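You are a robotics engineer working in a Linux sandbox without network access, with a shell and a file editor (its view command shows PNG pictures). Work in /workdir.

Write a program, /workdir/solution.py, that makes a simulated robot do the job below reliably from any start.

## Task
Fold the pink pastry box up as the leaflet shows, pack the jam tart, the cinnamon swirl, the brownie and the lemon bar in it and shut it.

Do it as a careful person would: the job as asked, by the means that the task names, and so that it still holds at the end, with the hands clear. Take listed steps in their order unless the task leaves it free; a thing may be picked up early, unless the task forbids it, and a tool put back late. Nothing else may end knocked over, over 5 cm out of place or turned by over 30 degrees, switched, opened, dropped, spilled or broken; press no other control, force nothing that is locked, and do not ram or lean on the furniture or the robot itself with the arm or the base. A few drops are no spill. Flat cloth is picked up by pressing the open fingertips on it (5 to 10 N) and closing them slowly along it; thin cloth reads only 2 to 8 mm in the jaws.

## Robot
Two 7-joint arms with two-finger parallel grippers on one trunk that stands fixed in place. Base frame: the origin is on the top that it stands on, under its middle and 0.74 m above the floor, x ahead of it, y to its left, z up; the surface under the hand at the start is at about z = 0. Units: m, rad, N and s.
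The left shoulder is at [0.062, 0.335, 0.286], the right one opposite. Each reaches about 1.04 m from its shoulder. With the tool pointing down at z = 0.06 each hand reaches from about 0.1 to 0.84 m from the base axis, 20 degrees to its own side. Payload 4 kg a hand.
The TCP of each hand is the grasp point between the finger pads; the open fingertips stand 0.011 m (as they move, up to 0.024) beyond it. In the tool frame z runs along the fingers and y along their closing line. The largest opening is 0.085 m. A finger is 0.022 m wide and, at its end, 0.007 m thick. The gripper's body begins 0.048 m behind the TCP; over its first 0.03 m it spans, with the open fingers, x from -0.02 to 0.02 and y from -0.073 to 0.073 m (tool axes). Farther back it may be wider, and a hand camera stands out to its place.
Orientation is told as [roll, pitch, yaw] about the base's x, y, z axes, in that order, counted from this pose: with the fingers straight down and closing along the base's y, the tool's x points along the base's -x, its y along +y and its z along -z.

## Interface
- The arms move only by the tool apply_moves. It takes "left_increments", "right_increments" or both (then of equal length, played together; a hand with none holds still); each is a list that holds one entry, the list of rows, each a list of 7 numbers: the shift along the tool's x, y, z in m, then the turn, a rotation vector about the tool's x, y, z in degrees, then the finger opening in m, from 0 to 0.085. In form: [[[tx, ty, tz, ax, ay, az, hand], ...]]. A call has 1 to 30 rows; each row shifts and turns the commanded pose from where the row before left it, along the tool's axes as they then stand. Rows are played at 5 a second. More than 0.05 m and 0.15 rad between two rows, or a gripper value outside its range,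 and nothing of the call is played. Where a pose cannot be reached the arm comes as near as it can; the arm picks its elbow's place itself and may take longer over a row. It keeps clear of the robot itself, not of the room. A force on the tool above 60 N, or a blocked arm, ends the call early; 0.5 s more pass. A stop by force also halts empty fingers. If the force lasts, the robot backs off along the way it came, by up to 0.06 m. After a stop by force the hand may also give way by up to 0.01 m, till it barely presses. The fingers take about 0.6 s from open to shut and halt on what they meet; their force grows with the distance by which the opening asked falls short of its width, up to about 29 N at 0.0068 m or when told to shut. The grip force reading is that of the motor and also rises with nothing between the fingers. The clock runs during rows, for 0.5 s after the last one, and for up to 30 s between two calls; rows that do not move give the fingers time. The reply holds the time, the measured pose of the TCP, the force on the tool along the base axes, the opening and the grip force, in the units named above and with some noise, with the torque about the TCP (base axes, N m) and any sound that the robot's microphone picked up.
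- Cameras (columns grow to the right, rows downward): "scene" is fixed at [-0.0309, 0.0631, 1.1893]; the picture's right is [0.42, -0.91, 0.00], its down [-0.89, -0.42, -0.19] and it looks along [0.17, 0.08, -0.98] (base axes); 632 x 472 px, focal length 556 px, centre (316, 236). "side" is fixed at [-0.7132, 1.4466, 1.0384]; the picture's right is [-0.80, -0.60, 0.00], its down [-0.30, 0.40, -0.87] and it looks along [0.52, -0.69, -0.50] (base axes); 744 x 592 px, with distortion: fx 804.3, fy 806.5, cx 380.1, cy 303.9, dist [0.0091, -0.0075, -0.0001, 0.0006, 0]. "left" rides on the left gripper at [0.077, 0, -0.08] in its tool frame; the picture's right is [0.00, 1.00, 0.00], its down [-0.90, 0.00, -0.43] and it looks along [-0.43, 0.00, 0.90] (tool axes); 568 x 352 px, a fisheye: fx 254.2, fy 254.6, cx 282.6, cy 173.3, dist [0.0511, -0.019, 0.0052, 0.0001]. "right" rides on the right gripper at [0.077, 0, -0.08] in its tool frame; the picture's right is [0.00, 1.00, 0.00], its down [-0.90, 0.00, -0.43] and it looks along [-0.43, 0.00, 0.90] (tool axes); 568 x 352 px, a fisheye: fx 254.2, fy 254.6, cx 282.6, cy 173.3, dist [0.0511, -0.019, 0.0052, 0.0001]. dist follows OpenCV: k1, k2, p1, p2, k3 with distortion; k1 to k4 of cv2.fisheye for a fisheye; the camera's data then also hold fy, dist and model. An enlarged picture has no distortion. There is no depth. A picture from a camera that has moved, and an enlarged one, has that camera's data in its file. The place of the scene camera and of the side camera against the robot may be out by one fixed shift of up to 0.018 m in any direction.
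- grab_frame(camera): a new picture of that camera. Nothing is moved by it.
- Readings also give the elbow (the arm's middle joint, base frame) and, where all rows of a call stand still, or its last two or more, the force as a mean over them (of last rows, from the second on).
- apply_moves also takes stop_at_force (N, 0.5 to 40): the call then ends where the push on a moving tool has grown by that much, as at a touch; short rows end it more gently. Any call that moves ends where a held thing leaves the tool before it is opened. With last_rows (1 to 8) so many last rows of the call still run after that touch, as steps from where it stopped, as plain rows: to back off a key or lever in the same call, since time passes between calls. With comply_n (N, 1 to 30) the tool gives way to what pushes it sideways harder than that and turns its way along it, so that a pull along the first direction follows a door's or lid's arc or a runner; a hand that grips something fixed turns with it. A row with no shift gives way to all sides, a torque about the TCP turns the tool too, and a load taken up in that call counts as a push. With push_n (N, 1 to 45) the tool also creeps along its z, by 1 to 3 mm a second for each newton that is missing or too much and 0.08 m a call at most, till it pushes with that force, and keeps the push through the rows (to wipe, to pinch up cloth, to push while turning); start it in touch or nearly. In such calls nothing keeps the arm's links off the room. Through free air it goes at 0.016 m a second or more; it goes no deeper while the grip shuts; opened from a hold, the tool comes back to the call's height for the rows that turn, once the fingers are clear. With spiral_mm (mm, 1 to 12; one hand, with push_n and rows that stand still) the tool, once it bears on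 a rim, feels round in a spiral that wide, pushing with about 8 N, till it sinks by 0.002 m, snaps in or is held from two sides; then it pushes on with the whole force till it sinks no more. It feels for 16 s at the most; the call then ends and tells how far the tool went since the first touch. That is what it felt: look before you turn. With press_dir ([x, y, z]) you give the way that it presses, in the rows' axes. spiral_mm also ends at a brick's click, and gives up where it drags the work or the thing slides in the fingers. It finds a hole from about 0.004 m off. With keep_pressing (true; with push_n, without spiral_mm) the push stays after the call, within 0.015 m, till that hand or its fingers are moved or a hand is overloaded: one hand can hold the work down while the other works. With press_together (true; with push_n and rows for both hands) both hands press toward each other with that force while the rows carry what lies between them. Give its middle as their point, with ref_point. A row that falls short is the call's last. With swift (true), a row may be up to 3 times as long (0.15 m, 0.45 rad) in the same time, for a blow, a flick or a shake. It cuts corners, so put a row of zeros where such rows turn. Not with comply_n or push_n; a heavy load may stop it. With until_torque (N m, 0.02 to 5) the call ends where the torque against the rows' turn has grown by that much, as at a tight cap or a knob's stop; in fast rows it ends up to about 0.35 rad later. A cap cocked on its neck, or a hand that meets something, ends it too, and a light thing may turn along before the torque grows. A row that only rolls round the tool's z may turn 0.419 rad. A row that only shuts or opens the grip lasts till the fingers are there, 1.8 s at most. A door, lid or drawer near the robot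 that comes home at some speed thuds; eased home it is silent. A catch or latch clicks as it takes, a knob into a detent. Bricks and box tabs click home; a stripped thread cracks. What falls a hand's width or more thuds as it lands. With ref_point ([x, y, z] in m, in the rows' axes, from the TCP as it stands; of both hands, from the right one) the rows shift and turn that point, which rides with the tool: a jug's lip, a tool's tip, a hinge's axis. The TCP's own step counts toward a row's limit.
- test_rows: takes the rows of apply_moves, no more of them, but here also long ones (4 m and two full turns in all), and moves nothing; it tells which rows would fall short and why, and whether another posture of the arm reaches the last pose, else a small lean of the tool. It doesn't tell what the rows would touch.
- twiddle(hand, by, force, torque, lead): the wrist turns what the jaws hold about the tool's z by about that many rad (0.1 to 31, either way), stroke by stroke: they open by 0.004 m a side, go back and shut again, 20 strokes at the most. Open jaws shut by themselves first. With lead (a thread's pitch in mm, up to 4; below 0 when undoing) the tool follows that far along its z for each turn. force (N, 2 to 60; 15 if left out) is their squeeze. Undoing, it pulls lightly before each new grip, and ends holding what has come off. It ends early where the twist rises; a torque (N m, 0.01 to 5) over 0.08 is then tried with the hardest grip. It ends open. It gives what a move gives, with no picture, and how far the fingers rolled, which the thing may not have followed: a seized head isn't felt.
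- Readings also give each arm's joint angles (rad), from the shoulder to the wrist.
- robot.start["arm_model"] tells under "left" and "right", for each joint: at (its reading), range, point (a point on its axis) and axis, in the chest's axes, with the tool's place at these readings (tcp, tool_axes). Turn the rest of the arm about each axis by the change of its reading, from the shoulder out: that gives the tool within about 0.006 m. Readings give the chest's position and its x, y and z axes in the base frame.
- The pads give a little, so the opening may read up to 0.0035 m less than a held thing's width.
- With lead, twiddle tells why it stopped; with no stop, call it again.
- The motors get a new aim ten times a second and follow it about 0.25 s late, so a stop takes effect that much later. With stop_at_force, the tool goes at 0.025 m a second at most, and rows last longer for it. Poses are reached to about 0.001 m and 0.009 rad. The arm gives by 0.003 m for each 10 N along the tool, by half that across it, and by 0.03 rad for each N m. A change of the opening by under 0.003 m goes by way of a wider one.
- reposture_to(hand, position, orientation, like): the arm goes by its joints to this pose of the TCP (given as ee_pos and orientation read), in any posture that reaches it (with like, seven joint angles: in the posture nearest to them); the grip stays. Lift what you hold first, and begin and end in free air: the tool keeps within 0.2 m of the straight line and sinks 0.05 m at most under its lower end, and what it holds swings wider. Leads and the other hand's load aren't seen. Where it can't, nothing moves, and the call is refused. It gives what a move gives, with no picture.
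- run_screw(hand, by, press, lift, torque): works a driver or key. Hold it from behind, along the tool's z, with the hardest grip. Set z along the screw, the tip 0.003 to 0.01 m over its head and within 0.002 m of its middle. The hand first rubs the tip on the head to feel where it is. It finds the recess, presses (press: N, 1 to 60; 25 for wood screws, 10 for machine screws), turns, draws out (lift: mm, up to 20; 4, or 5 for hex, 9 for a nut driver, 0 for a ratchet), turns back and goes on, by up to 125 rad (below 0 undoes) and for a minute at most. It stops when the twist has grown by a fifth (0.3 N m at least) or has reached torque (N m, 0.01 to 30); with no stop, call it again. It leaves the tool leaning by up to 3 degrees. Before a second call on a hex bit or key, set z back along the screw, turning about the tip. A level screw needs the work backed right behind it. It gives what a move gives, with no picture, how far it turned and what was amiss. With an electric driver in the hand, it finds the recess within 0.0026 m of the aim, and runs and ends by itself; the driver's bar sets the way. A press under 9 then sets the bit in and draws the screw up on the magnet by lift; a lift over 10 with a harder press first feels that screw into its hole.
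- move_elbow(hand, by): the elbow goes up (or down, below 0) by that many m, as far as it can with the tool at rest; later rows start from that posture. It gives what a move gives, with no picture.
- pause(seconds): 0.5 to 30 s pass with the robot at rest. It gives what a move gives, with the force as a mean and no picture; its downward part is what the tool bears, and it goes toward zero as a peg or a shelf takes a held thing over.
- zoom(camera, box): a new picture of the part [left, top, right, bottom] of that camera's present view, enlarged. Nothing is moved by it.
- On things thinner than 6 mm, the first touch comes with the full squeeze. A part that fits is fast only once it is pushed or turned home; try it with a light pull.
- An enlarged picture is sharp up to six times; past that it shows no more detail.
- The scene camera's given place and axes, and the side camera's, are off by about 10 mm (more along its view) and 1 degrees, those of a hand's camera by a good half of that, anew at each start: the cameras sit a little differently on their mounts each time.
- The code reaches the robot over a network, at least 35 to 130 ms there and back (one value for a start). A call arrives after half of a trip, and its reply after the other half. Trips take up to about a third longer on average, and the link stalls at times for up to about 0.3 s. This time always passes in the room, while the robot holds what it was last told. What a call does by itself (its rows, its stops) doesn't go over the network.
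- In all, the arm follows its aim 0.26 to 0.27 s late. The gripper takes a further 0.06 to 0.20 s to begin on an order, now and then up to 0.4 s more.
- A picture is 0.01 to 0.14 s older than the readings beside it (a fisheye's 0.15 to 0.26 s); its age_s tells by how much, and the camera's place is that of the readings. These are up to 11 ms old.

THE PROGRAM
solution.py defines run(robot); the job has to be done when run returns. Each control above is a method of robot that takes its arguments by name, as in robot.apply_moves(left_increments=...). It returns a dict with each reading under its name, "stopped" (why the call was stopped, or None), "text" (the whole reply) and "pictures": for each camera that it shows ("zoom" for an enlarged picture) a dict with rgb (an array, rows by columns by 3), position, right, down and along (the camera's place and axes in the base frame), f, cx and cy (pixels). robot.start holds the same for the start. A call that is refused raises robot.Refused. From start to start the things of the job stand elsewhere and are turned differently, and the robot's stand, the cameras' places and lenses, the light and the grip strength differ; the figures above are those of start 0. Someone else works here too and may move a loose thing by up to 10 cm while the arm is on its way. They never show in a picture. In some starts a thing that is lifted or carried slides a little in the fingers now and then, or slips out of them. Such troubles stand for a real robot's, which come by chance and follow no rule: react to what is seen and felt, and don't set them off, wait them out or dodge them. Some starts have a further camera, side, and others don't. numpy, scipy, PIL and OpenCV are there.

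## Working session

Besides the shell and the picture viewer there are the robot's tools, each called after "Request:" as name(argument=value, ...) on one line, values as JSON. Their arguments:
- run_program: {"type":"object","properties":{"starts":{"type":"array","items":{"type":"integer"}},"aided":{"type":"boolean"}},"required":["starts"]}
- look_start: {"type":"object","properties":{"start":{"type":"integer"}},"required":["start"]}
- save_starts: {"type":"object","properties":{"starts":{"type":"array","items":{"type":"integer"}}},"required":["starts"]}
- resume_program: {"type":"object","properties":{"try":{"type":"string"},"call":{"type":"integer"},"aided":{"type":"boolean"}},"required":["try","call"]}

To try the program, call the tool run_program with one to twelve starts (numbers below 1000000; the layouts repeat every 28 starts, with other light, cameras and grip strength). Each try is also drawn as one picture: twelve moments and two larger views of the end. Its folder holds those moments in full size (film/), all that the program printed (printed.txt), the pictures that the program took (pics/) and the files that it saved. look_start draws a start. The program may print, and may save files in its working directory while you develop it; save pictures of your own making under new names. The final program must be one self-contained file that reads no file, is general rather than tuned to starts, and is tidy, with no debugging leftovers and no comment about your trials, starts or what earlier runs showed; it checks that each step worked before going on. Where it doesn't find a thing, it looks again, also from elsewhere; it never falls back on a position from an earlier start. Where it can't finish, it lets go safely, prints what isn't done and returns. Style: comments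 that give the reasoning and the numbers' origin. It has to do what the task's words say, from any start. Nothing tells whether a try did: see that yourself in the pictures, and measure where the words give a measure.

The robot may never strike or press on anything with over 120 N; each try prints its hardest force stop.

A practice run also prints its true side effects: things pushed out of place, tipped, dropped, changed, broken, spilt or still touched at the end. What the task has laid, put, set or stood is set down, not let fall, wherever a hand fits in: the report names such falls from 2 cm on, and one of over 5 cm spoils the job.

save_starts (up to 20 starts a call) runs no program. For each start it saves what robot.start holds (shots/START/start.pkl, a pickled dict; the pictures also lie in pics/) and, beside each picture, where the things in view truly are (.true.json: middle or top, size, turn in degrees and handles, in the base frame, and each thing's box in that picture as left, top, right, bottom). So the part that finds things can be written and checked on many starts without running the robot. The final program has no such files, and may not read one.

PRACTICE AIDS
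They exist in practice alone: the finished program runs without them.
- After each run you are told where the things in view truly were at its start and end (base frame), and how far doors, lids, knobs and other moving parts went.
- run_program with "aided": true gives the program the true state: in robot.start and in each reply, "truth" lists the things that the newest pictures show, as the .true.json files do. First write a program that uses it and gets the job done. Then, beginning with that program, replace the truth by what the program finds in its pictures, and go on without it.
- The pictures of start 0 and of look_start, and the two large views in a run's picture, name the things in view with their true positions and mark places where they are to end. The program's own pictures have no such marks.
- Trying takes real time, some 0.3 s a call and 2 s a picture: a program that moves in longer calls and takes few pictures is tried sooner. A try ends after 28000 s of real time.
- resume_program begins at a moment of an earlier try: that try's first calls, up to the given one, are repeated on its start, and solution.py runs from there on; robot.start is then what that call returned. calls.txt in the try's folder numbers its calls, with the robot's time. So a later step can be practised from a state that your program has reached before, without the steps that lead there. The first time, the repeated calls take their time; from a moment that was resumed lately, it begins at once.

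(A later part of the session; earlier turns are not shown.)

```bash
cd /workdir; cat src/a_geo.py src/c_room.py
```

```text
"""Fold the pink pastry box as its leaflet shows, pack four pastries and shut it.

Lengths are in mm and angles in degrees, except where the robot's interface is called.

The box frame has its origin under the middle of the base panel, u to the right and v toward
the lid. Every fold is written in that frame, for a holder hand, which pins the box to the
table, and a worker hand. A planner finds a place on the table where both hands can do the
fold, and the box is slid there first. The hand cameras measure the box before and after
every fold.
"""
import collections
import contextlib
import copy
import itertools
import re

import cv2
import numpy as np
from scipy import ndimage
from scipy.sparse import coo_matrix
from scipy.sparse.csgraph import dijkstra
from scipy.spatial.transform import Rotation


class Trouble(Exception):
    """Something went other than planned; the step in hand may be tried again."""


class OutOfReach(Trouble):
    """An arm cannot do it from here; the box has to stand elsewhere."""


class GiveUp(Exception):
    """The job cannot be finished."""


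# ---------------------------------------------------------------------------- geometry

UP = np.array([0.0, 0.0, 1.0])


def rotation(vector):
    """Matrices for rotation vectors given in degrees; any leading dimensions."""
    vector = np.asarray(vector, float)
    flat = Rotation.from_rotvec(np.radians(vector.reshape(-1, 3))).as_matrix()
    return flat.reshape(vector.shape + (3,))


def heading(angle):
    """Unit vectors in the plane."""
    angle = np.radians(angle)
    return np.stack([np.cos(angle), np.sin(angle)], -1)


def bearing(vector):
    vector = np.asarray(vector)
    return np.degrees(np.arctan2(vector[..., 1], vector[..., 0]))


def wrap(angle):
    return (angle + 180) % 360 - 180


def length(vector):
    return np.linalg.norm(vector, axis=-1)


def turned(points, angle):
    """Points (x, y, ...) turned about the vertical; further columns are kept."""
    points = np.asarray(points, float)
    c, s = np.cos(np.radians(angle)), np.sin(np.radians(angle))
    x, y = points[..., 0], points[..., 1]
    out = np.empty(np.broadcast(x, c).shape + points.shape[-1:])
    out[...] = points
    out[..., 0], out[..., 1] = c * x - s * y, s * x + c * y
    return out


def placed(points, place):
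    """Points of a frame that stands at place = (x, y, yaw), told in the base frame."""
    place = np.asarray(place, float)
    out = turned(points, place[..., 2])
    out[..., :2] += place[..., :2]
    return out


def local(points, place):
    """The inverse of placed, for one place."""
    out = np.array(points, float)
    out[..., :2] -= place[:2]
    return turned(out, -place[2])


def rectangle(width, depth):
    return np.array([[-1, -1], [1, -1], [1, 1], [-1, 1]]) * [width / 2, depth / 2]


def along_outline(corners, spacing):
    """Evenly spaced points on the sides of a polygon, with the number of each one's side."""
    points, sides = [], []
    for side, (a, b) in enumerate(zip(corners, np.roll(corners, -1, 0))):
        count = max(1, int(length(b - a) / spacing))
        points.append(a + np.outer((np.arange(count) + 0.5) / count, b - a))
        sides += [side] * count
    return np.vstack(points), np.array(sides)


# ---------------------------------------------------------------------------- the box

CARD = 1.7
WALL = 54.0


def mirrored(corners):
    return [(-u, v) for u, v in corners]


def symmetric(right_half):
    """A panel from the corners of its right half; its first side is the crease."""
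    return mirrored(right_half[:1]) + right_half + mirrored(right_half[:0:-1])


# The die cut, measured in rectified close-ups of the flat blank: name -> (the panel that it
# hangs on, its corners). Each outline begins with the crease. An angle of 0 is flat, 90 is
# the leaflet's finished fold. Parents come before their children. The base's own angle is its
# tilt about the back crease, for the tray rears up when the lid is pressed to the table.
SIDE = [(81, -64.5), (81, 64.5), (135, 64.5), (135, -64.5)]
BACK_EAR = [(83, 64.5), (135, 64.5), (135, 102), (125, 122.5), (83, 122.5)]
FRONT_EAR = [(u, -v) for u, v in BACK_EAR]
WING = [(77.6, 126), (77.6, 243), (123, 225), (123, 177), (117, 155), (101, 135)]
PANELS = {
    "base": (None, symmetric([(81, 67), (81, -67)])),
    "right side": ("base", SIDE),
    "left side": ("base", mirrored(SIDE)),
    "right front ear": ("right side", FRONT_EAR),
    "left front ear": ("left side", mirrored(FRONT_EAR)),
    "front wall": ("base", symmetric([(81, -67), (81, -121)])),
    "wall top": ("front wall", symmetric([(79, -121), (79, -126)])),
    "inner wall": ("wall top", symmetric([(79, -126), (77.5, -179.5)])),
    "right back ear": ("right side", BACK_EAR),
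    "left back ear": ("left side", mirrored(BACK_EAR)),
    "back wall": ("base", symmetric([(81, 67), (81, 121)])),
    "lid": ("back wall", symmetric([(77.6, 121), (77.6, 248)])),
    "right wing": ("lid", WING),
    "left wing": ("lid", mirrored(WING)),
    "flap": ("lid", symmetric([(75, 248), (61, 294)])),
}
NAMES = list(PANELS)
INDEX = {name: i for i, name in enumerate(NAMES)}


class Panel:
    """One flat piece of the blank, with sample points along its border."""

    def __init__(self, name):
        parent, corners = PANELS[name]
        self.parent = INDEX.get(parent)
        self.corners = np.array([(u, v, CARD / 2) for u, v in corners])
        middle = self.corners.mean(0)
        sides = np.roll(self.corners, -1, 0) - self.corners
        sides /= length(sides)[:, None]
        normals = np.cross(sides, UP)
        self.normals = normals * np.sign(((self.corners - middle) * normals).sum(1))[:, None]
        # The axis is signed so that a positive angle lifts the panel off the table.
        self.axis = np.cross(UP, self.normals[0])
        self.border, side = along_outline(self.corners, 6)
        self.outward, self.tangent = self.normals[side], sides[side]
        self.cut = side > 0
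        self.sparse = (np.arange(len(side)) - np.searchsorted(side, side)) % 3 == 0   # from each corner on

    def covers(self, points, inset):
        return (((points[..., None, :] - self.corners) * self.normals).sum(-1) < -inset).all(-1)


PIECES = [Panel(name) for name in NAMES]
for piece, other in itertools.permutations(PIECES, 2):
    piece.cut &= ~other.covers(piece.border + 0.5 * piece.outward, 0)
OWNER = np.concatenate([np.full(len(p.border), i) for i, p in enumerate(PIECES)])
BORDER, OUTWARD, TANGENT, CUT, SPARSE = (np.concatenate([getattr(p, key) for p in PIECES])
                                         for key in ("border", "outward", "tangent", "cut", "sparse"))


def panel_frames(place, angles):
    """Rotation and shift that take each panel from the flat pattern to where it is."""
    turns = rotation([p.axis * a for p, a in zip(PIECES, angles)])
    table, frames = (rotation(UP * place[2]), np.array([place[0], place[1], 0.0])), []
    for piece, turn in zip(PIECES, turns):
        spin, shift = table if piece.parent is None else frames[piece.parent]
        frames.append((spin @ turn, shift + spin @ (piece.corners[0] - turn @ piece.corners[0])))
    return tuple(np.array(part) for part in zip(*frames))


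def border_points(place, angles):
    spins, shifts = panel_frames(place, angles)
    return np.einsum("nij,nj->ni", spins[OWNER], BORDER) + shifts[OWNER]


def first_hit(frames, eye, rays):
    """How far along each ray from eye the card is met, in ray lengths; inf where it is not."""
    nearest = np.full(len(rays), np.inf)
    for piece, spin, shift in zip(PIECES, *frames):
        start, way = (eye - shift) @ spin, rays @ spin
        reach = (CARD / 2 - start[2]) / np.where(abs(way[:, 2]) < 1e-9, 1e-9, way[:, 2])
        hit = (reach > 0) & piece.covers(start + reach[:, None] * way, -0.3)
        nearest[hit] = np.minimum(nearest, reach)[hit]
    return nearest


# ---------------------------------------------------------------------------- the room

SLATE = rectangle(170, 190)
SLATE_TOP = 8.0
PASTRY_HEIGHT = 18.0
SHOULDERS = {"left": np.array([62.0, 335, 286]), "right": np.array([62.0, -335, 286])}


class Room:
    """Whatever stands on or by the table: for each kind, its height and a map of the distance
    to its footprint. A place counts as taken until a picture has shown bare table there."""

    GRID = Map((-300, -1000), (900, 1000), 5)
    CLUTTER_HEIGHT = 270   # the leaflet's stand is the tallest loose thing
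    ROBOT = ("mast", "mast foot", "arm feet")   # flat card slides under these

    def __init__(self):
        xy = self.GRID.xy
        feet = np.min([length(xy - shoulder[:2]) for shoulder in SHOULDERS.values()], 0)
        self.obstacles = {
            "mast": (length(xy) - 25, np.inf),
            "mast foot": (length(xy - [10, 0]) - 60, 90),
            "arm feet": (feet - 55, 300),
            "clutter": (np.full(xy.shape[:2], -50.0), self.CLUTTER_HEIGHT),
        }
        self.slate, self.easel = None, np.zeros(xy.shape[:2])

    def learn(self, views, card):
        """Map the table from survey pictures; card lists the outlines of the blank's panels.
        False if they do not show the slate."""
        grid = self.GRID
        spots = [grid.spots(view, 0) for view in views]
        bare = np.max([ndimage.uniform_filter(v.sample(v.wood, s), 3) for v, s in zip(views, spots)], 0) > 0.6
        grey = np.max([v.sample(v.slate, s) for v, s in zip(views, spots)], 0) * ~bare
        blank = ndimage.binary_dilation(grid.drawn(card), iterations=2)
        parts = ndimage.label(ndimage.binary_opening(bare, iterations=2) | blank)[0]
        free = parts == np.bincount(parts[blank]).argmax()
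        corners = cv2.boxPoints(cv2.minAreaRect(grid.xy[free].astype(np.float32)))
        grey *= grid.drawn([corners])   # the floor is grey too
        bands = [((grey - (bare | blank)) / 2, -np.inf, 0), (free, 0, 25)]
        slate, (within, around) = grid.match([SLATE], np.arange(0, 180, 3), bands)
        if within < 0.1 or around < 0.5:
            return False
        self.move_slate(slate)
        self.measure_slate(views)
        free |= self.obstacles["slate"][0] < 20
        # The table stands against a wall, which is taken to rise from its far edge.
        a, b = sorted(corners[np.argsort(corners[:, 0])[2:]], key=lambda corner: corner[1])
        self.obstacles["wall"] = ((grid.xy - a) @ heading(bearing(b - a) + 90), np.inf)
        # A panel's width of card may overhang the near edge.
        self.obstacles["near edge"] = (grid.xy[..., 0] - np.sort(corners[:, 0])[1] + WALL, CARD)
        # The robot hides the strip that it stands on, and has entries of its own.
        free |= (grid.xy[..., 0] < 90) | (self.obstacles["arm feet"][0] < 50)
        self.set_clutter(ndimage.binary_opening(~free, np.ones((4, 4))))
        return True

    def set_clutter(self, taken):
        """The leaflet's easel faces the robot and leans back by 33 degrees, so in front of it the
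        gap grows with the height. Two thirds of that are counted on."""
        distances = self.GRID.distances(taken) - self.GRID.cell   # blur takes a cell off every corner
        facing = -ndimage.gaussian_filter(distances, 1.5, order=(1, 0)) / self.GRID.cell
        self.obstacles["clutter"], self.easel = (distances, self.CLUTTER_HEIGHT), 0.43 * ramp(facing, 0.3, 1)

    def measure_slate(self, views):
        """Seek the slate near where it was, by the step from grey to table or card along its
        border. False, and no change, unless the pictures show most of that border."""
        grid, grey, other = Map(self.slate[:2] - 240, self.slate[:2] + 240, 2), 0, 0
        for view in views:
            spots, eye = grid.spots(view, 0.75 * SLATE_TOP), view.pose()[0]
            steep = length(grid.xy - eye[:2]) < 1.2 * eye[2]
            grey = grey + steep * view.sample(view.slate, spots)
            other = other + steep * view.sample(view.wood + view.pink, spots)
        evidence = (grey - other) / (grey + other + 0.3)
        slate, scores = grid.match([SLATE], self.slate[2] + np.arange(-30, 31, 1.5), [(evidence, -6, 0), (-evidence, 0, 6)])
        if scores.sum() > 0.8:
            self.move_slate(slate)
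        return scores.sum() > 0.8

    def move_slate(self, place, strays=()):
        """Pastries that have strayed onto the table count with it, with room for fingers round them."""
        self.slate = place
        taken = self.GRID.drawn([placed(SLATE, place)]) > 0
        for stray in strays:
            taken |= length(self.GRID.xy - stray[:2]) < 50
        self.obstacles["slate"] = (self.GRID.distances(taken), SLATE_TOP + PASTRY_HEIGHT)

    def gaps(self, points):
        """For each kind of obstacle, how far the points are from it; below 0 inside."""
        cells = np.round((points[..., :2] - self.GRID.low) / self.GRID.cell).astype(int)
        cells = np.ravel_multi_index(np.moveaxis(cells, -1, 0), self.GRID.xy.shape[:2], mode="clip")
        for kind, (distances, height) in self.obstacles.items():
            aside, above = distances.ravel()[cells], np.maximum(points[..., 2] - height, 0)
            if kind == "clutter":
                aside = aside + self.easel.ravel()[cells] * np.minimum(points[..., 2], height)
            yield kind, np.where(above > 0, np.hypot(np.maximum(aside, 0), above), aside)


class Pastry:
    """A pastry's shape and looks, and its slot in the box.

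    The outline's x is the way that the hand faces, so the jaws close across its width. The
    four slots were laid out to leave the most room between pastries, walls and opening
    fingers when they are filled in order, and to keep clear of the flap that tucks in at the
    front. Each slot faces so that a hand that leans back leans away from the walls.
    """

    def __init__(self, name, size, core, rim, slot):
        self.name, self.size, self.core, self.rim, self.slot = name, size, core, rim, np.array(slot, float)
        self.round = len(size) == 1
        self.outline = size[0] / 2 * heading(np.arange(0, 360, 15)) if self.round else rectangle(*size)
        self.place, self.foot, self.seen = None, SLATE_TOP, False
        self.taken = None   # the hand's pose in which it was last picked up
        self.missed = []    # the arms and poses that have failed to pick it up since

    def slot_in(self, box):
        return placed(self.slot, box.place) + box.place * UP

    def misfit(self, box):
        """About how far its corners are from where they belong; a degree moves them by half a mm."""
        off = self.place - self.slot_in(box)
        return length(off[:2]) + (0 if self.round else abs(wrap(2 * off[2])) / 4)

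    def locate(self, views, centre, radius, foot, cell=1.0):
        """Seek it within radius of centre, standing at the height foot. Its colours are mostly
        those of its top, but its near side shows too, so it is taken to lie a little lower."""
        grid = Map(centre[:2] - radius - 45, centre[:2] + radius + 45, cell)
        sums, seen = 0, 0
        for view in views:
            spots = grid.spots(view, foot + 0.7 * PASTRY_HEIGHT)
            # Only steep rays count, and not the rows from 200 on, where the dark fingers are.
            eye, colours = view.pose()[0], view.pastry_colours()
            weight = view.sample(view.coloured, spots) * (length(grid.xy - eye[:2]) < eye[2]) * (spots[..., 1] < 200)
            sums = sums + weight * [view.sample(colours[key], spots) for key in (self.core, self.rim, "cake")]
            seen = seen + weight
        core, rim, cake = sums / (seen + 0.05)
        yaws = [0] if self.round else np.arange(0, 180, 3 * cell)
        place, scores = grid.match([self.outline], yaws, [(core, -np.inf, -10), (rim, -6, 0), (-cake, 0, 8)])
        found = scores[0] > 0.55 and scores[1] + scores[2] > 0.17
        if found:
            self.place, self.foot, self.seen = place, foot, True
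        return found


def order_of_packing():
    return [Pastry("brownie", (50, 40), "chocolate", "cake", (-43, -12, -15)),
            Pastry("lemon bar", (54, 34), "lemon", "cake", (15, -15, -15)),
            Pastry("cinnamon swirl", (50,), "crust", "cake", (-25, 34, 100)),
            Pastry("jam tart", (51,), "filling", "crust", (34, 29, 43))]
```

```bash
cd /workdir; cat src/b_view.py
```

```text
# ---------------------------------------------------------------------------- pictures

def ramp(value, low, high):
    return np.clip((value - low) / (high - low), 0, 1)


class View:
    """A picture with its camera and with maps of the colours that matter."""

    # The table's wood as log(red / green) and log(blue / green) under white light. It fills
    # much of every picture, so it serves as the grey card that takes out the colour cast.
    WOOD = np.array([0.235, -0.33])

    def __init__(self, picture, side, mount, laden=False):
        self.picture, self.side, self.mount, self.laden = picture, side, mount, laden
        logs = np.log(np.asarray(picture["rgb"], np.float32)[..., :3] + 4)
        red, blue = logs[..., 0] - logs[..., 1], logs[..., 2] - logs[..., 1]
        light = logs.mean(-1)
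        woody = (abs(red - self.WOOD[0]) < 0.15) & (abs(blue - self.WOOD[1]) < 0.17) & (light > 3.7)
        cast, self.level = np.zeros(2), 4.6
        if woody.mean() > 0.03:
            cast = np.array([np.median(red[woody]), np.median(blue[woody])]) - self.WOOD
            self.level = np.median(light[woody])
        self.red, self.blue = red - np.float32(cast[0]), blue - np.float32(cast[1])
        self.light = light - np.float32(self.level)
        # Hues of nearly black pixels are noise. The grippers are about as dark as a deep shadow.
        self.coloured, self.lit = ramp(self.light, -1.7, -1.4), ramp(self.light, -1.1, -0.8)
        # red + blue is about 0 for wood and greys, 0.2 for glaring and 0.45 for shaded pink.
        self.pink = (ramp(self.red + self.blue, 0.03, 0.4) * ramp(self.blue, -0.12, -0.02)
                     * ramp(self.red, 0.9, 0.75) * self.coloured)   # jam is redder
        self.wood = (ramp(self.red - self.blue, 0.3, 0.42) * ramp(self.red + self.blue, 0.16, 0.08)
                     * ramp(self.red, 0.08, 0.15) * ramp(self.blue, -0.62, -0.52) * self.coloured)
        self.slate = (ramp(self.red, 0.12, 0.06) * ramp(abs(self.blue), 0.25, 0.15)
                      * ramp(self.light, 0.1, -0.1) * self.lit)

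    def pastry_colours(self):
        """Maps of the pastries' colours. Crust has the hue of the wood, but a stronger one."""
        red, blue = self.red, self.blue
        lemon = ramp(-blue - 1.5 * red, 0.2, 0.45)
        jam = ramp(red + blue, 0.45, 0.65) * ramp(red, 0.6, 0.75)
        crust = ramp(red - blue, 0.64, 0.78) * ramp(blue, -0.25, -0.35) * (1 - lemon)
        chocolate = (ramp(red, 0.08, 0.16) * ramp(red, 0.6, 0.5) * ramp(red + blue, -0.05, 0.02)
                     * ramp(blue, -0.02, -0.08) * ramp(self.light, 0.1, -0.1))
        cake = np.max([lemon, jam, crust, chocolate], 0)
        # Glossy jam may glare in any shade from red to white, so it is told by what it is not.
        filling = 1 - np.max([lemon, crust, self.slate, self.wood], 0)
        return {"lemon": lemon, "crust": crust, "chocolate": chocolate, "filling": filling, "cake": cake}

    def pose(self, mount=None):
        """The camera's place and axes (rows), corrected by how it sits on its mount."""
        mount = self.mount if mount is None else mount
        axes = np.array([self.picture[key] for key in ("right", "down", "along")], float)
        return 1000 * np.asarray(self.picture["position"]) + mount[:3] @ axes, rotation(mount[3:]) @ axes

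    def pixel(self, points, mount=None):
        """Array column and row of base frame points; far outside for points out of view."""
        eye, axes = self.pose(mount)
        x, y, z = np.moveaxis((points - eye) @ axes.T, -1, 0)
        lens = self.picture
        off = np.hypot(x, y) + 1e-9
        angle = np.arctan2(off, z)
        k = np.append(lens.get("dist", []), np.zeros(5))
        if lens.get("model") == "fisheye":
            radius, seen = angle * np.polyval([k[3], k[2], k[1], k[0], 1], angle ** 2), angle < 1.08
        else:
            slope = np.tan(np.minimum(angle, 1))
            radius, seen = slope * np.polyval([k[4], k[1], k[0], 1], slope ** 2), angle < 0.8
        spot = np.stack([lens["cx"] - 0.5 + lens["f"] * radius * x / off,
                         lens["cy"] - 0.5 + lens.get("fy", lens["f"]) * radius * y / off], -1)
        return np.where(seen[..., None], spot, -1e3)

    def inside(self, spots, border=0):
        rows, columns = self.pink.shape
        return ((spots > border) & (spots < np.array([columns, rows]) - 1 - border)).all(-1)

    @staticmethod
    def sample(image, spots):
        return ndimage.map_coordinates(image, [spots[..., 1], spots[..., 0]], order=1)


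class Map:
    """A grid of square cells on a level plane; rows run along x and columns along y."""

    def __init__(self, low, high, cell):
        self.low, self.cell = np.array(low, float), cell
        axes = [np.arange(a, b, cell) for a, b in zip(low, high)]
        self.xy = np.stack(np.meshgrid(*axes, indexing="ij"), -1)

    def spots(self, view, height):
        return view.pixel(np.dstack([self.xy, np.full(self.xy.shape[:2], height)]))

    def drawn(self, polygons):
        image = np.zeros(self.xy.shape[:2], np.uint8)
        for corners in polygons:
            cells = (corners[:, :2] - self.low) / self.cell
            cv2.fillPoly(image, [np.round(16 * cells[:, ::-1]).astype(np.int32)], 1, shift=4)
        return image.astype(np.float32)

    def distances(self, taken):
        """How far each cell is from the border of the taken ones; below 0 inside."""
        return self.cell * (ndimage.distance_transform_edt(~taken) - ndimage.distance_transform_edt(taken))

    def match(self, polygons, yaws, bands):
        """Best place (x, y, yaw) of a shape, and its scores there. Each band (image, inner, outer)
        scores the image's mean between those distances from the outline, which are negative inside."""
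        half = self.cell * np.ceil((max(length(p[:, :2]).max() for p in polygons) + bands[-1][2]) / self.cell)
        stamp = Map((-half, -half), (half + self.cell / 2,) * 2, self.cell)
        best = (-np.inf,)
        for yaw in yaws:
            depth = stamp.distances(stamp.drawn([turned(p, yaw) for p in polygons]) > 0)
            masks = [(inner <= depth) & (depth <= outer) for _, inner, outer in bands]
            scores = np.array([cv2.filter2D(np.float32(band[0]), -1, mask / mask.sum(), borderType=cv2.BORDER_CONSTANT)
                               for band, mask in zip(bands, masks)])
            # Smoothing picks the middle where the best score is a plateau.
            total = ndimage.gaussian_filter(scores.sum(0), 2 / self.cell)
            at = np.unravel_index(total.argmax(), total.shape)
            if total[at] > best[0]:
                best = (total[at], np.append(self.xy[at], yaw), scores[:, at[0], at[1]])
        return best[1:]


class Tracker:
    """Kalman filter over the box's place, its fold angles and the two hand cameras' mounts.

    The card's cut edges show where pink ends: against the table, or at the grey corrugation
    of the edge itself. Since the blank's size is known, a few pictures from different hand
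    poses also tell how the cameras sit, which the brief gives only to some 6 mm and 0.6 deg.
    """

    PLACE, FOLDS = slice(0, 3), slice(3, 3 + len(NAMES))
    MOUNT = {"left": slice(FOLDS.stop, FOLDS.stop + 6), "right": slice(FOLDS.stop + 6, FOLDS.stop + 12)}
    # From one posture to the next the arms' readings err by a mm or two, which no number of
    # earlier pictures can average out. So the estimate is let drift by this much for each one.
    DRIFT = np.array([1.2, 1.2, 0.4] + [0] * len(NAMES) + [0.3, 0.3, 0.3, 0.08, 0.08, 0.08] * 2)

    def __init__(self):
        self.state = np.zeros(self.MOUNT["right"].stop)
        self.cover = np.diag(np.square([10, 10, 3] + [0.01] * len(NAMES) + [6, 6, 8, 0.7, 0.7, 0.7] * 2))
        self.loose = np.zeros(len(self.state), bool)

    @property
    def place(self):
        return self.state[self.PLACE].copy()

    @property
    def angles(self):
        return self.state[self.FOLDS].copy()

    def angle(self, name):
        return self.angles[INDEX[name]]

    def spread(self, name):
        """The standard deviation of a fold's angle."""
        return np.sqrt(self.cover.diagonal()[self.FOLDS][INDEX[name]])

    def mount(self, side):
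        """A live window on the state, so that pictures taken earlier profit as it improves."""
        return self.state[self.MOUNT[side]]

    def _reset(self, index, value, spread):
        self.state[index] = value
        self.cover[index, :] = self.cover[:, index] = 0
        self.cover[index, index] = spread ** 2

    def expect_place(self, place, spread):
        """The box has been handled, which may also have bent the folds that are not locked."""
        for index, sigma in enumerate((spread, spread, spread / 2)):
            self._reset(index, place[index], sigma)
        self.cover += np.diag(2.5 ** 2 * self.loose)

    def expect_angles(self, angles, spread):
        for name, angle in angles.items():
            self._reset(self.FOLDS.start + INDEX[name], angle, spread)
            self.loose[self.FOLDS.start + INDEX[name]] = spread > 1

    def _spots(self, view, state, chosen, face):
        spins, shifts = panel_frames(state[self.PLACE], state[self.FOLDS])
        owner = OWNER[chosen]
        points = np.einsum("nij,nj->ni", spins[owner], BORDER[chosen] + face[:, None] * UP)
        return view.pixel(points + shifts[owner], state[self.MOUNT[view.side]])

    def _edges(self, view, state):
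        """The border samples that should show as an end of pink: their numbers, the face of the
        card that is turned to the camera, their pixels and outward normals in the picture."""
        mount = state[self.MOUNT[view.side]]
        frames = panel_frames(state[self.PLACE], state[self.FOLDS])
        spins, eye = frames[0][OWNER], view.pose(mount)[0]
        points, outward, tangent = (np.einsum("nij,nj->ni", spins, v) for v in (BORDER, OUTWARD, TANGENT))
        points += frames[1][OWNER]
        face = np.sign(((eye - points) * spins[:, :, 2]).sum(1)) * CARD / 2
        points += face[:, None] * spins[:, :, 2]
        rays = points - eye
        across = np.cross(rays, tangent)
        across *= (np.sign((across * outward).sum(1)) / (length(across) + 1e-9))[:, None]
        # About 3 pixels to either side, the model must show card within, and nothing nearer.
        aside = across * length(rays)[:, None] * 3 / view.picture["f"]
        within, beyond = (first_hit(frames, eye, rays + s * aside) for s in (-1, 1))
        clear = first_hit(frames, eye, rays) > 1 - 4 / length(rays)
        spots = view.pixel(points, mount)
        # Against other card, only a cut edge that is turned to the camera shows.
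        flutes = CUT & ((outward * rays).sum(1) < -0.5 * length(rays)) & (beyond > 1 + 6 / length(rays))
        good = clear & (within > 0.92) & np.isfinite(within) & (flutes | np.isinf(beyond)) & view.inside(spots, 6)
        normals = view.pixel(points + aside / 3, mount) - spots
        chosen = np.flatnonzero(good)
        return chosen, face[chosen], spots[chosen], (normals / (length(normals)[:, None] + 1e-9))[chosen]

    @staticmethod
    def _falls(view, spots, normals, reach):
        """Offset and strength of the clearest fall in pinkness near each spot."""
        steps = np.arange(-reach - 1.5, reach + 1.51, 0.5)
        lines = spots[:, None] + steps[:, None] * normals[:, None]
        sideways = normals[:, None, ::-1] * [1, -1]
        profile = sum(view.sample(view.pink, lines + s * sideways) for s in (-1.5, 0, 1.5)) / 3
        fall = profile[:, :-4] - profile[:, 4:]
        steps = steps[2:-2]
        peak = (fall * (1 - 0.3 * abs(steps) / reach))[:, 1:-1].argmax(1) + 1
        before, top, after = (fall[np.arange(len(fall)), peak + k] for k in (-1, 0, 1))
        shift = np.clip((after - before) / (2 * np.maximum(2 * top - before - after, 1e-3)), -1, 1)
        # A hand in front of the card also ends the pink, but neither table nor card comes after.
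        beyond = spots + (steps[peak] + 4)[:, None] * normals
        return steps[peak] + 0.5 * shift, top * (view.sample(view.wood + view.pink, beyond) > 0.35)

    def _fit(self, view, reaches):
        """Take in one picture, unless it shows too few of the expected edges. Returns how many
        it shows, less half of those that it should show and does not."""
        state, prior = self.state.copy(), np.linalg.inv(self.cover + np.diag(self.DRIFT ** 2))
        for reach in reaches:
            chosen, face, spots, normals = self._edges(view, state)
            if len(chosen) < 30:
                return 0
            offset, strength = self._falls(view, spots, normals, reach)
            # Samples that crowd on the same few pixels share one vote.
            vote = 1 / ramp(length(spots - spots[:, None]), 5, 0).sum(1)
            slopes = np.zeros((len(chosen), len(state) + 1))
            for index in np.r_[:self.FOLDS.stop, self.MOUNT[view.side]]:
                if self.cover[index, index] > 1e-3:
                    moved = state.copy()
                    moved[index] += 0.05
                    slopes[:, index] = ((self._spots(view, moved, chosen, face) - spots) * normals).sum(1) / 0.05
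            slopes[abs(slopes) > 100] = 0
            slopes[:, -1] = 1   # blur moves all edges outward alike, by a fraction of a pixel
            step = np.zeros(len(state) + 1)
            for scale in (reach / 2, reach / 3, max(reach / 5, 0.6)):
                miss = offset - slopes @ step
                # Neighbouring samples err together, so each counts as if good to 1.5 pixels.
                weight = vote * ramp(strength, 0.12, 0.3) / (1 + (miss / scale) ** 2) ** 2 / 1.5 ** 2
                known = slopes.T @ (weight[:, None] * slopes) + np.diag(np.append(0 * state, 4))
                known[:-1, :-1] += prior
                pull = slopes.T @ (weight * offset) + np.append(prior @ (self.state - state), 0)
                step = np.linalg.solve(known, pull)
            state += step[:-1]
        shown = (strength > 0.18) & (abs(offset - slopes @ step) < 1.3)
        unhidden = np.min([view.sample(view.wood + view.pink, spots + s * normals) for s in (-4, 4)], 0) > 0.35
        found, missing = vote[shown].sum(), vote[~shown & unhidden].sum()
        if found < max(12, 0.7 * missing):
            return 0
        self.state[:] = state
        self.cover = np.linalg.inv(known)[:-1, :-1]
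        return found - missing / 2

    def _silhouette(self, view):
        """The panels' corners, cast on the table along the camera's rays."""
        eye = view.pose()[0]
        corners = [piece.corners @ spin.T + shift
                   for piece, spin, shift in zip(PIECES, *panel_frames(self.place, self.angles))]
        return [eye + (c - eye) * eye[2] / np.maximum(eye[2] - c[:, 2:], 20) for c in corners]

    def _belied(self, view):
        """The area, in square cm, in which a picture contradicts the estimate: card that juts out
        of its silhouette, or table within. Pastries can pass for either, in the box or in the hand.
        Only steep rays count, for flat ones magnify, and meet the pink drawings on the leaflet."""
        grid, panels, eye = Map(self.place[:2] - 400, self.place[:2] + 400, 2.5), self._silhouette(view), view.pose()[0]
        spots, card = grid.spots(view, 0), grid.drawn(panels) > 0
        plain = (view.sample(view.lit, spots) > 0.9) & (length(grid.xy - eye[:2]) < 1.2 * eye[2])
        plain &= spots[..., 1] < (165 if view.laden else np.inf)   # a held one shows below that row
        pink = plain & (view.sample(view.pink, spots) > 0.4)
        jutting = ndimage.binary_propagation(card, mask=pink | card) & ~ndimage.binary_dilation(card, iterations=2)
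        bare = plain & (view.sample(view.wood, spots) > 0.6) & ndimage.binary_erosion(card, iterations=2)
        bare &= ~ndimage.binary_dilation(grid.drawn(panels[:1]), iterations=8)
        return ndimage.binary_opening(jutting | bare).sum() * grid.cell ** 2 / 100

    def _seek(self, views, grid, yaws):
        """Put the estimate where the silhouette matches best; several views need a flat blank."""
        pink = wood = 0
        for view in views:
            spots = grid.spots(view, 0)
            pink, wood = pink + view.sample(view.pink, spots), wood + view.sample(view.wood, spots)
        evidence = (pink - wood) / (pink + wood + 0.3)
        # The silhouette changes a little with the place, hence the second round.
        for _ in range(2):
            panels = [local(corners, self.place) for corners in self._silhouette(views[0])]
            self.expect_place(grid.match(panels, yaws, [(evidence, -np.inf, 0), (-evidence, 0, 25)])[0], 8)
            yaws = self.place[2] + np.arange(-6, 7, 2)

    def explain(self, views, guesses=({},), search=None):
        """Fit each guess at the fold angles to the pictures, and go on with the one that accounts
        for most edges; the first wins a tie. With search = (grid, yaws), the box is sought there.
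        If every guess is belied by more than a thumb's area, nothing is changed."""
        before = best = copy.deepcopy(self)
        top_score = 0
        for rank, angles in enumerate(guesses):
            self.become(before)
            self.expect_angles(angles, 6)
            if search:
                self._seek(views, *search)
            edges = sum(self._fit(view, (9, 6, 4, 2.5, 2) if search else (7, 4, 2.5, 2)) for view in views)
            belied = np.median([self._belied(view) for view in views if view.pose()[0][2] > 170] or [0])
            score = edges - 2 * belied - 4 * (rank > 0)
            if belied < 12 and score > top_score:
                top_score, best = score, copy.deepcopy(self)
        self.become(best)
        return best is not before

    def become(self, other):
        self.state[:], self.cover, self.loose = other.state, other.cover.copy(), other.loose.copy()
```

```bash
cd /workdir; cat src/d_arm.py
```

```text
# ---------------------------------------------------------------------------- the arms

# A hand's pose is six numbers: the TCP; the way it faces, which is away from its camera; how
# far it leans back, toward the camera; and the opening of its fingers.
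X, Y, Z, YAW, LEAN, GRIP = range(6)
FINGER_HALF_WIDTH = 11.0
UPPER_ARM, FOREARM, WRIST_TO_TCP = 421.0, 314.0, 310.0   # from the robot's arm model
SHOULDER_RADIUS = 72.0

# The hand as balls, from its outline in pictures: x, y and z in the tool frame, the radius, and
# how far y grows with the opening.
HAND_BALLS = np.array(
    [(0, side * y, z, radius, side * share) for side in (1, -1) for y, z, radius, share in
     ((2, 11, 13, 0.5), (16, -21, 16, 0.35), (30, -41, 18, 0.3), (44, -63, 19, 0.14), (26, -85, 22, 0))]
    + [(x, y, z, radius, 0) for x, y, z, radius in
       ((-32, 0, -102, 25), (77, 0, -99, 24), (50, 22, -151, 31), (50, -22, -151, 31), (0, 0, -130, 41),
        (0, 0, -170, 41), (0, 0, -210, 42), (0, 0, -250, 46), (0, 0, -WRIST_TO_TCP, 58))])
HAND = slice(0, len(HAND_BALLS))
LINKS = slice(len(HAND_BALLS), None)
ELBOW = len(HAND_BALLS) + 2
RADII = np.concatenate([HAND_BALLS[:, 3], [52, 52, 62, 58, 58, 58]])


def overhang(grip):
    """How far the fingertips stand beyond the TCP: they swing on an arc, from 24 shut to 11."""
    return 24 - 53 * (1 - np.sqrt(1 - (np.maximum(grip / 2 - 5, 0) / 57) ** 2))


def tool_axes(poses):
    """The tool's x, y and z as the columns of a matrix."""
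    (c, s), (upright, tilt) = (np.moveaxis(heading(poses[..., k]), -1, 0) for k in (YAW, LEAN))
    rows = [(-c * upright, -s, c * tilt), (-s * upright, c, s * tilt), (-tilt, 0 * c, -upright)]
    return np.stack([np.stack(row, -1) for row in rows], -2)


def fingertip(point, face, lean=0, grip=0, ahead=0):
    """The pose that has the fingers' end at point, or a spot so far ahead of its middle."""
    pose = np.array([*point, face, lean, grip], float)
    pose[:3] -= tool_axes(pose) @ (-ahead, 0, overhang(grip))
    return pose


def front_edge(point, face, lean=0):
    return fingertip(point, face, lean, ahead=FINGER_HALF_WIDTH)


def changed(poses, index, value):
    poses = np.array(poses, float)
    poses[..., index] = value
    return poses


def in_base(poses, place):
    """Poses told in the box frame, for a box that stands at place."""
    out = placed(poses, place)
    out[..., YAW] += np.asarray(place)[..., 2]
    return out


def flipped(poses):
    """The same fingers in the same place, with the camera on their other side."""
    return np.asarray(poses) * [1, 1, 1, 1, -1, 1] + [0, 0, 0, 180, 0, 0]


def hand_balls(poses):
    centres = HAND_BALLS[:, :3] + (poses[..., GRIP, None] * HAND_BALLS[:, 4])[..., None] * [0, 1, 0]
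    return poses[..., None, :3] + centres @ np.swapaxes(tool_axes(poses), -1, -2)


def gap_between(balls, others, part=slice(None)):
    """The least gap between a part of one arm and the other; the links may be left out of both."""
    radii = RADII[:balls.shape[-2]]
    apart = length(balls[..., part, None, :] - others[..., None, :, :])
    return (apart - radii[part, None] - radii).min((-2, -1))


class Link:
    """The robot, with its latest readings and a count of the clicks that it has heard."""

    def __init__(self, robot):
        self.robot, self.readings, self.clicks = robot, robot.start, 0

    def call(self, control, **arguments):
        try:
            reply = getattr(self.robot, control)(**arguments)
        except self.robot.Refused as refusal:
            raise Trouble(f"{control} was refused: {refusal}") from refusal
        if "left_ee_pos" in reply:
            self.readings = reply
        self.clicks += str(reply.get("heard", "")).count("click")
        return reply

    def wait(self, seconds):
        self.call("pause", seconds=seconds)


class Arm:
    """One arm. Its yaw is kept unwrapped, because the last joint cannot go all the way round."""

    def __init__(self, link, side):
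        self.link, self.side, self.shoulder = link, side, SHOULDERS[side]
        self.pose = np.append(1000 * self.read("ee_pos"), [0, 0, min(85, 1000 * self.read("gripper_width"))])
        roll = np.degrees(self.read("joint angles")[6]) * (1 if side == "right" else -1)
        self.pose[YAW] = bearing(self.pose[:3] - self.shoulder) + 180 + roll
        self.load = None   # the pastry that it holds
        # A camera whose picture is mostly pure white or black is of no use.
        grey = np.asarray(link.readings["pictures"][side]["rgb"]).mean(-1)
        self.sighted = ((grey > 20) & (grey < 245)).mean() > 0.4
        self.sync()

    def read(self, key):
        return np.array(self.link.readings[f"{self.side}_{key}"], float)

    def sync(self):
        """Take the measured pose for the commanded one. Rows are relative, so the two drift
        apart through stops and pushes; in free air and at rest this makes rows exact again."""
        angles = self.read("orientation")
        self.axes = Rotation.from_euler("xyz", angles).as_matrix() * [-1, 1, -1]
        yaw = self.pose[YAW] + wrap(np.degrees(angles[2]) - self.pose[YAW])
        self.pose = np.array([*1000 * self.read("ee_pos"), yaw, -np.degrees(angles[1]), self.pose[GRIP]])

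    def tip(self, ahead=0):
        """Where the fingers' end is, as measured."""
        return 1000 * self.read("ee_pos") + self.axes @ (-ahead, 0, overhang(self.pose[GRIP]))

    def jaws(self):
        return 1000 * float(self.read("gripper_width"))

    # -- the arm's shape and limits

    def to_wrist(self, poses):
        return poses[..., :3] - WRIST_TO_TCP * tool_axes(poses)[..., 2] - self.shoulder

    def roll(self, poses):
        """The yaw counted from the arm's own direction; the last joint spans 5 to 355 of it."""
        return poses[..., YAW] - bearing(self.to_wrist(poses))

    def wound(self, poses):
        """A run of poses, turned by as many full turns as bring its first into the joint's range."""
        poses = np.array(poses, float)
        poses[..., YAW] -= 360 * np.floor(self.roll(poses[..., :1, :]) / 360)
        return poses

    def balls(self, poses, elbow=None):
        """Centres of the balls that cover hand and arm; the elbow as high as it goes, if not given."""
        hand = hand_balls(poses)
        wrist = hand[..., -1, :]
        if elbow is None:
            span = length(wrist - self.shoulder)[..., None]
            way = (wrist - self.shoulder) / span
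            along = np.minimum((span ** 2 + UPPER_ARM ** 2 - FOREARM ** 2) / (2 * span), UPPER_ARM)
            upward = UP - way * way[..., 2:]
            upward /= length(upward)[..., None]
            elbow = self.shoulder + along * way + np.sqrt(UPPER_ARM ** 2 - along ** 2) * upward
        links = [wrist + t * (elbow - wrist) for t in (0.35, 0.67, 1)]
        links += [elbow + t * (self.shoulder - elbow) for t in (0.22, 0.44, 0.66)]
        return np.concatenate([hand, np.stack(links, -2)], -2)

    def present_balls(self):
        return self.balls(self.pose, 1000 * self.read("elbow"))

    def slack(self, poses, room, over_slate=False):
        """What is left, in mm or degrees, of reach, of roll and of the gap to the room. The
        elbow's stops keep the wrist 245 to 735 from the shoulder. The robot steers its links
        round its own body, so for that only the hand is tested."""
        span, roll, balls = length(self.to_wrist(poses)), self.roll(poses), self.balls(poses)
        gaps = [(gap - RADII)[..., slice(None) if kind in ("wall", "clutter") else HAND].min(-1)
                for kind, gap in room.gaps(balls) if not (over_slate and kind == "slate")]
        gaps += [(length(balls - shoulder) - RADII - SHOULDER_RADIUS)[..., HAND].min(-1) for shoulder in SHOULDERS.values()]
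        return np.stack([np.minimum(span - 252, 722 - span), np.minimum(roll - 15, 345 - roll),
                         np.min(gaps, 0) - 5], -1)

    # -- moving

    def rows(self, poses):
        rows, place, axes = [], self.pose[:3], self.axes
        for pose, after in zip(poses, tool_axes(np.array(poses))):
            turn = np.degrees(Rotation.from_matrix(axes.T @ after).as_rotvec())
            rows.append([*((pose[:3] - place) @ axes / 1000).tolist(), *turn.tolist(), float(pose[GRIP]) / 1000])
            place, axes = pose[:3], after
        return {f"{self.side}_increments": [rows]}

    def rehearse(self, poses):
        """Ask the robot, which knows its joints and its body better than the balls here do."""
        if "every row is in reach" not in self.link.call("test_rows", **self.rows(poses))["text"]:
            raise OutOfReach(f"the {self.side} arm would fall short")

    def line(self, poses, step):
        """Rows' worth of poses along straight lines through poses, each turned the short way."""
        path = [self.pose]
        for pose in poses:
            start, move = path[-1], pose - path[-1]
            move[YAW] = wrap(move[YAW])
            count = int(np.ceil(max(length(move[:3]) / step, length(move[3:5]) / 7.5, 1e-6)))
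            path += [start + move * k / count for k in range(1, count + 1)]
        return path[1:]

    def play(self, path, push=None, **options):
        """Play one pose a row, pushing with the force vector push. False if a force stopped it."""
        while path:
            part, path = path[:30], path[30:]
            if push is not None:
                options.update(push_n=float(length(push)), press_dir=(push @ self.axes / length(push)).tolist())
            reply = self.link.call("apply_moves", **self.rows(part), **options)
            self.pose, self.axes = np.array(part[-1]), tool_axes(part[-1])
            short, stop = "out of reach" in reply["text"], reply["stopped"]
            if short or stop or push is not None:
                self.pose[YAW] = part[len(part) // 2][YAW]
                self.sync()
            if short:
                raise OutOfReach(f"the {self.side} arm fell short")
            emptied = re.search(r"row (\d+).*left the tool", stop or "")
            if self.load and (emptied or self.jaws() < self.pose[GRIP] + 1):
                self.unload()
                raise Trouble(f"the pastry has slipped out of the {self.side} hand")
            if emptied:
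                # The robot also says so when both fingertips come off card that they only touched.
                path = self.line([part[max(int(emptied[1]), 1) - 1]], 48) + part[int(emptied[1]):] + path
            elif stop:
                return False
        return True

    def go(self, *poses, step=48, guard=None, settle=False):
        """Move through poses. With guard, a push of so many newtons is taken for a mishap."""
        path = self.line(poses, step)
        path += path[-1:] * (2 if settle else 0)
        if not self.play(path, **({"stop_at_force": guard} if guard else {})):
            raise Trouble(f"the {self.side} hand met something")
        if settle:
            self.sync()

    def feel(self, shift, force):
        """Creep along shift, at 10 mm a second; True if the hand was stopped by force."""
        return not self.play(self.line([self.pose + np.append(shift, [0, 0, 0])], 2), stop_at_force=force)

    def touch_down(self, height):
        """Land the fingertip on a surface at about that height. So light a threshold is now and
        then tripped by noise; a real obstacle trips it again in the same place."""
        for _ in range(5):
            self.feel(UP * (height - 4 - self.tip()[2]), 3)
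            lowest = min(self.tip(side * FINGER_HALF_WIDTH)[2] for side in (-1, 1))
            if lowest < height + 1:
                return
        if lowest > height + 3:
            raise Trouble(f"the {self.side} hand landed on something")

    def press(self, force, keep=False):
        if not self.play([self.pose] * 6, push=-force * UP, **({"keep_pressing": True} if keep else {})):
            raise Trouble(f"the {self.side} hand was overloaded")

    def set_jaws(self, grip):
        self.play([changed(self.pose, GRIP, grip)])

    def unload(self):
        """The pastry leaves the hand, and will be found about here."""
        self.load.place[:2], self.load = self.pose[:2], None

    def straighten(self, roomy):
        """The plans count on a high elbow, but the robot lets it drift sideways until a joint meets
        its end. With the upper arm upright, the first and third joints also get wound against each
        other. Only a move by the joints undoes that, and it needs room, as it may swing the hand."""
        if self.balls(self.pose)[ELBOW, Z] - 1000 * self.read("elbow")[Z] > 12:
            self.link.call("move_elbow", hand=self.side, by=0.4)
        if roomy and abs(np.degrees(self.read("joint angles")[2])) > 20:
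            sense = 1 if self.side == "right" else -1
            like = [sense * bearing(self.to_wrist(self.pose)), 10, 0, 100, 0, 70, sense * (self.roll(self.pose) - 180)]
            with contextlib.suppress(Trouble):
                self.link.call("reposture_to", hand=self.side, position=self.read("ee_pos").tolist(),
                               orientation=self.read("orientation").tolist(), like=np.radians(like).tolist())
        self.sync()

    def rise(self, height):
        """Go straight up."""
        self.go(changed(self.pose, Z, max(height, self.pose[Z])), settle=True)

    def sink(self, pose):
        """Come down on a pose, feeling the way from where the box's walls end."""
        self.go(changed(pose, Z, max(pose[Z] + 15, 95)), settle=True)
        self.go(pose, step=5, guard=10)
```

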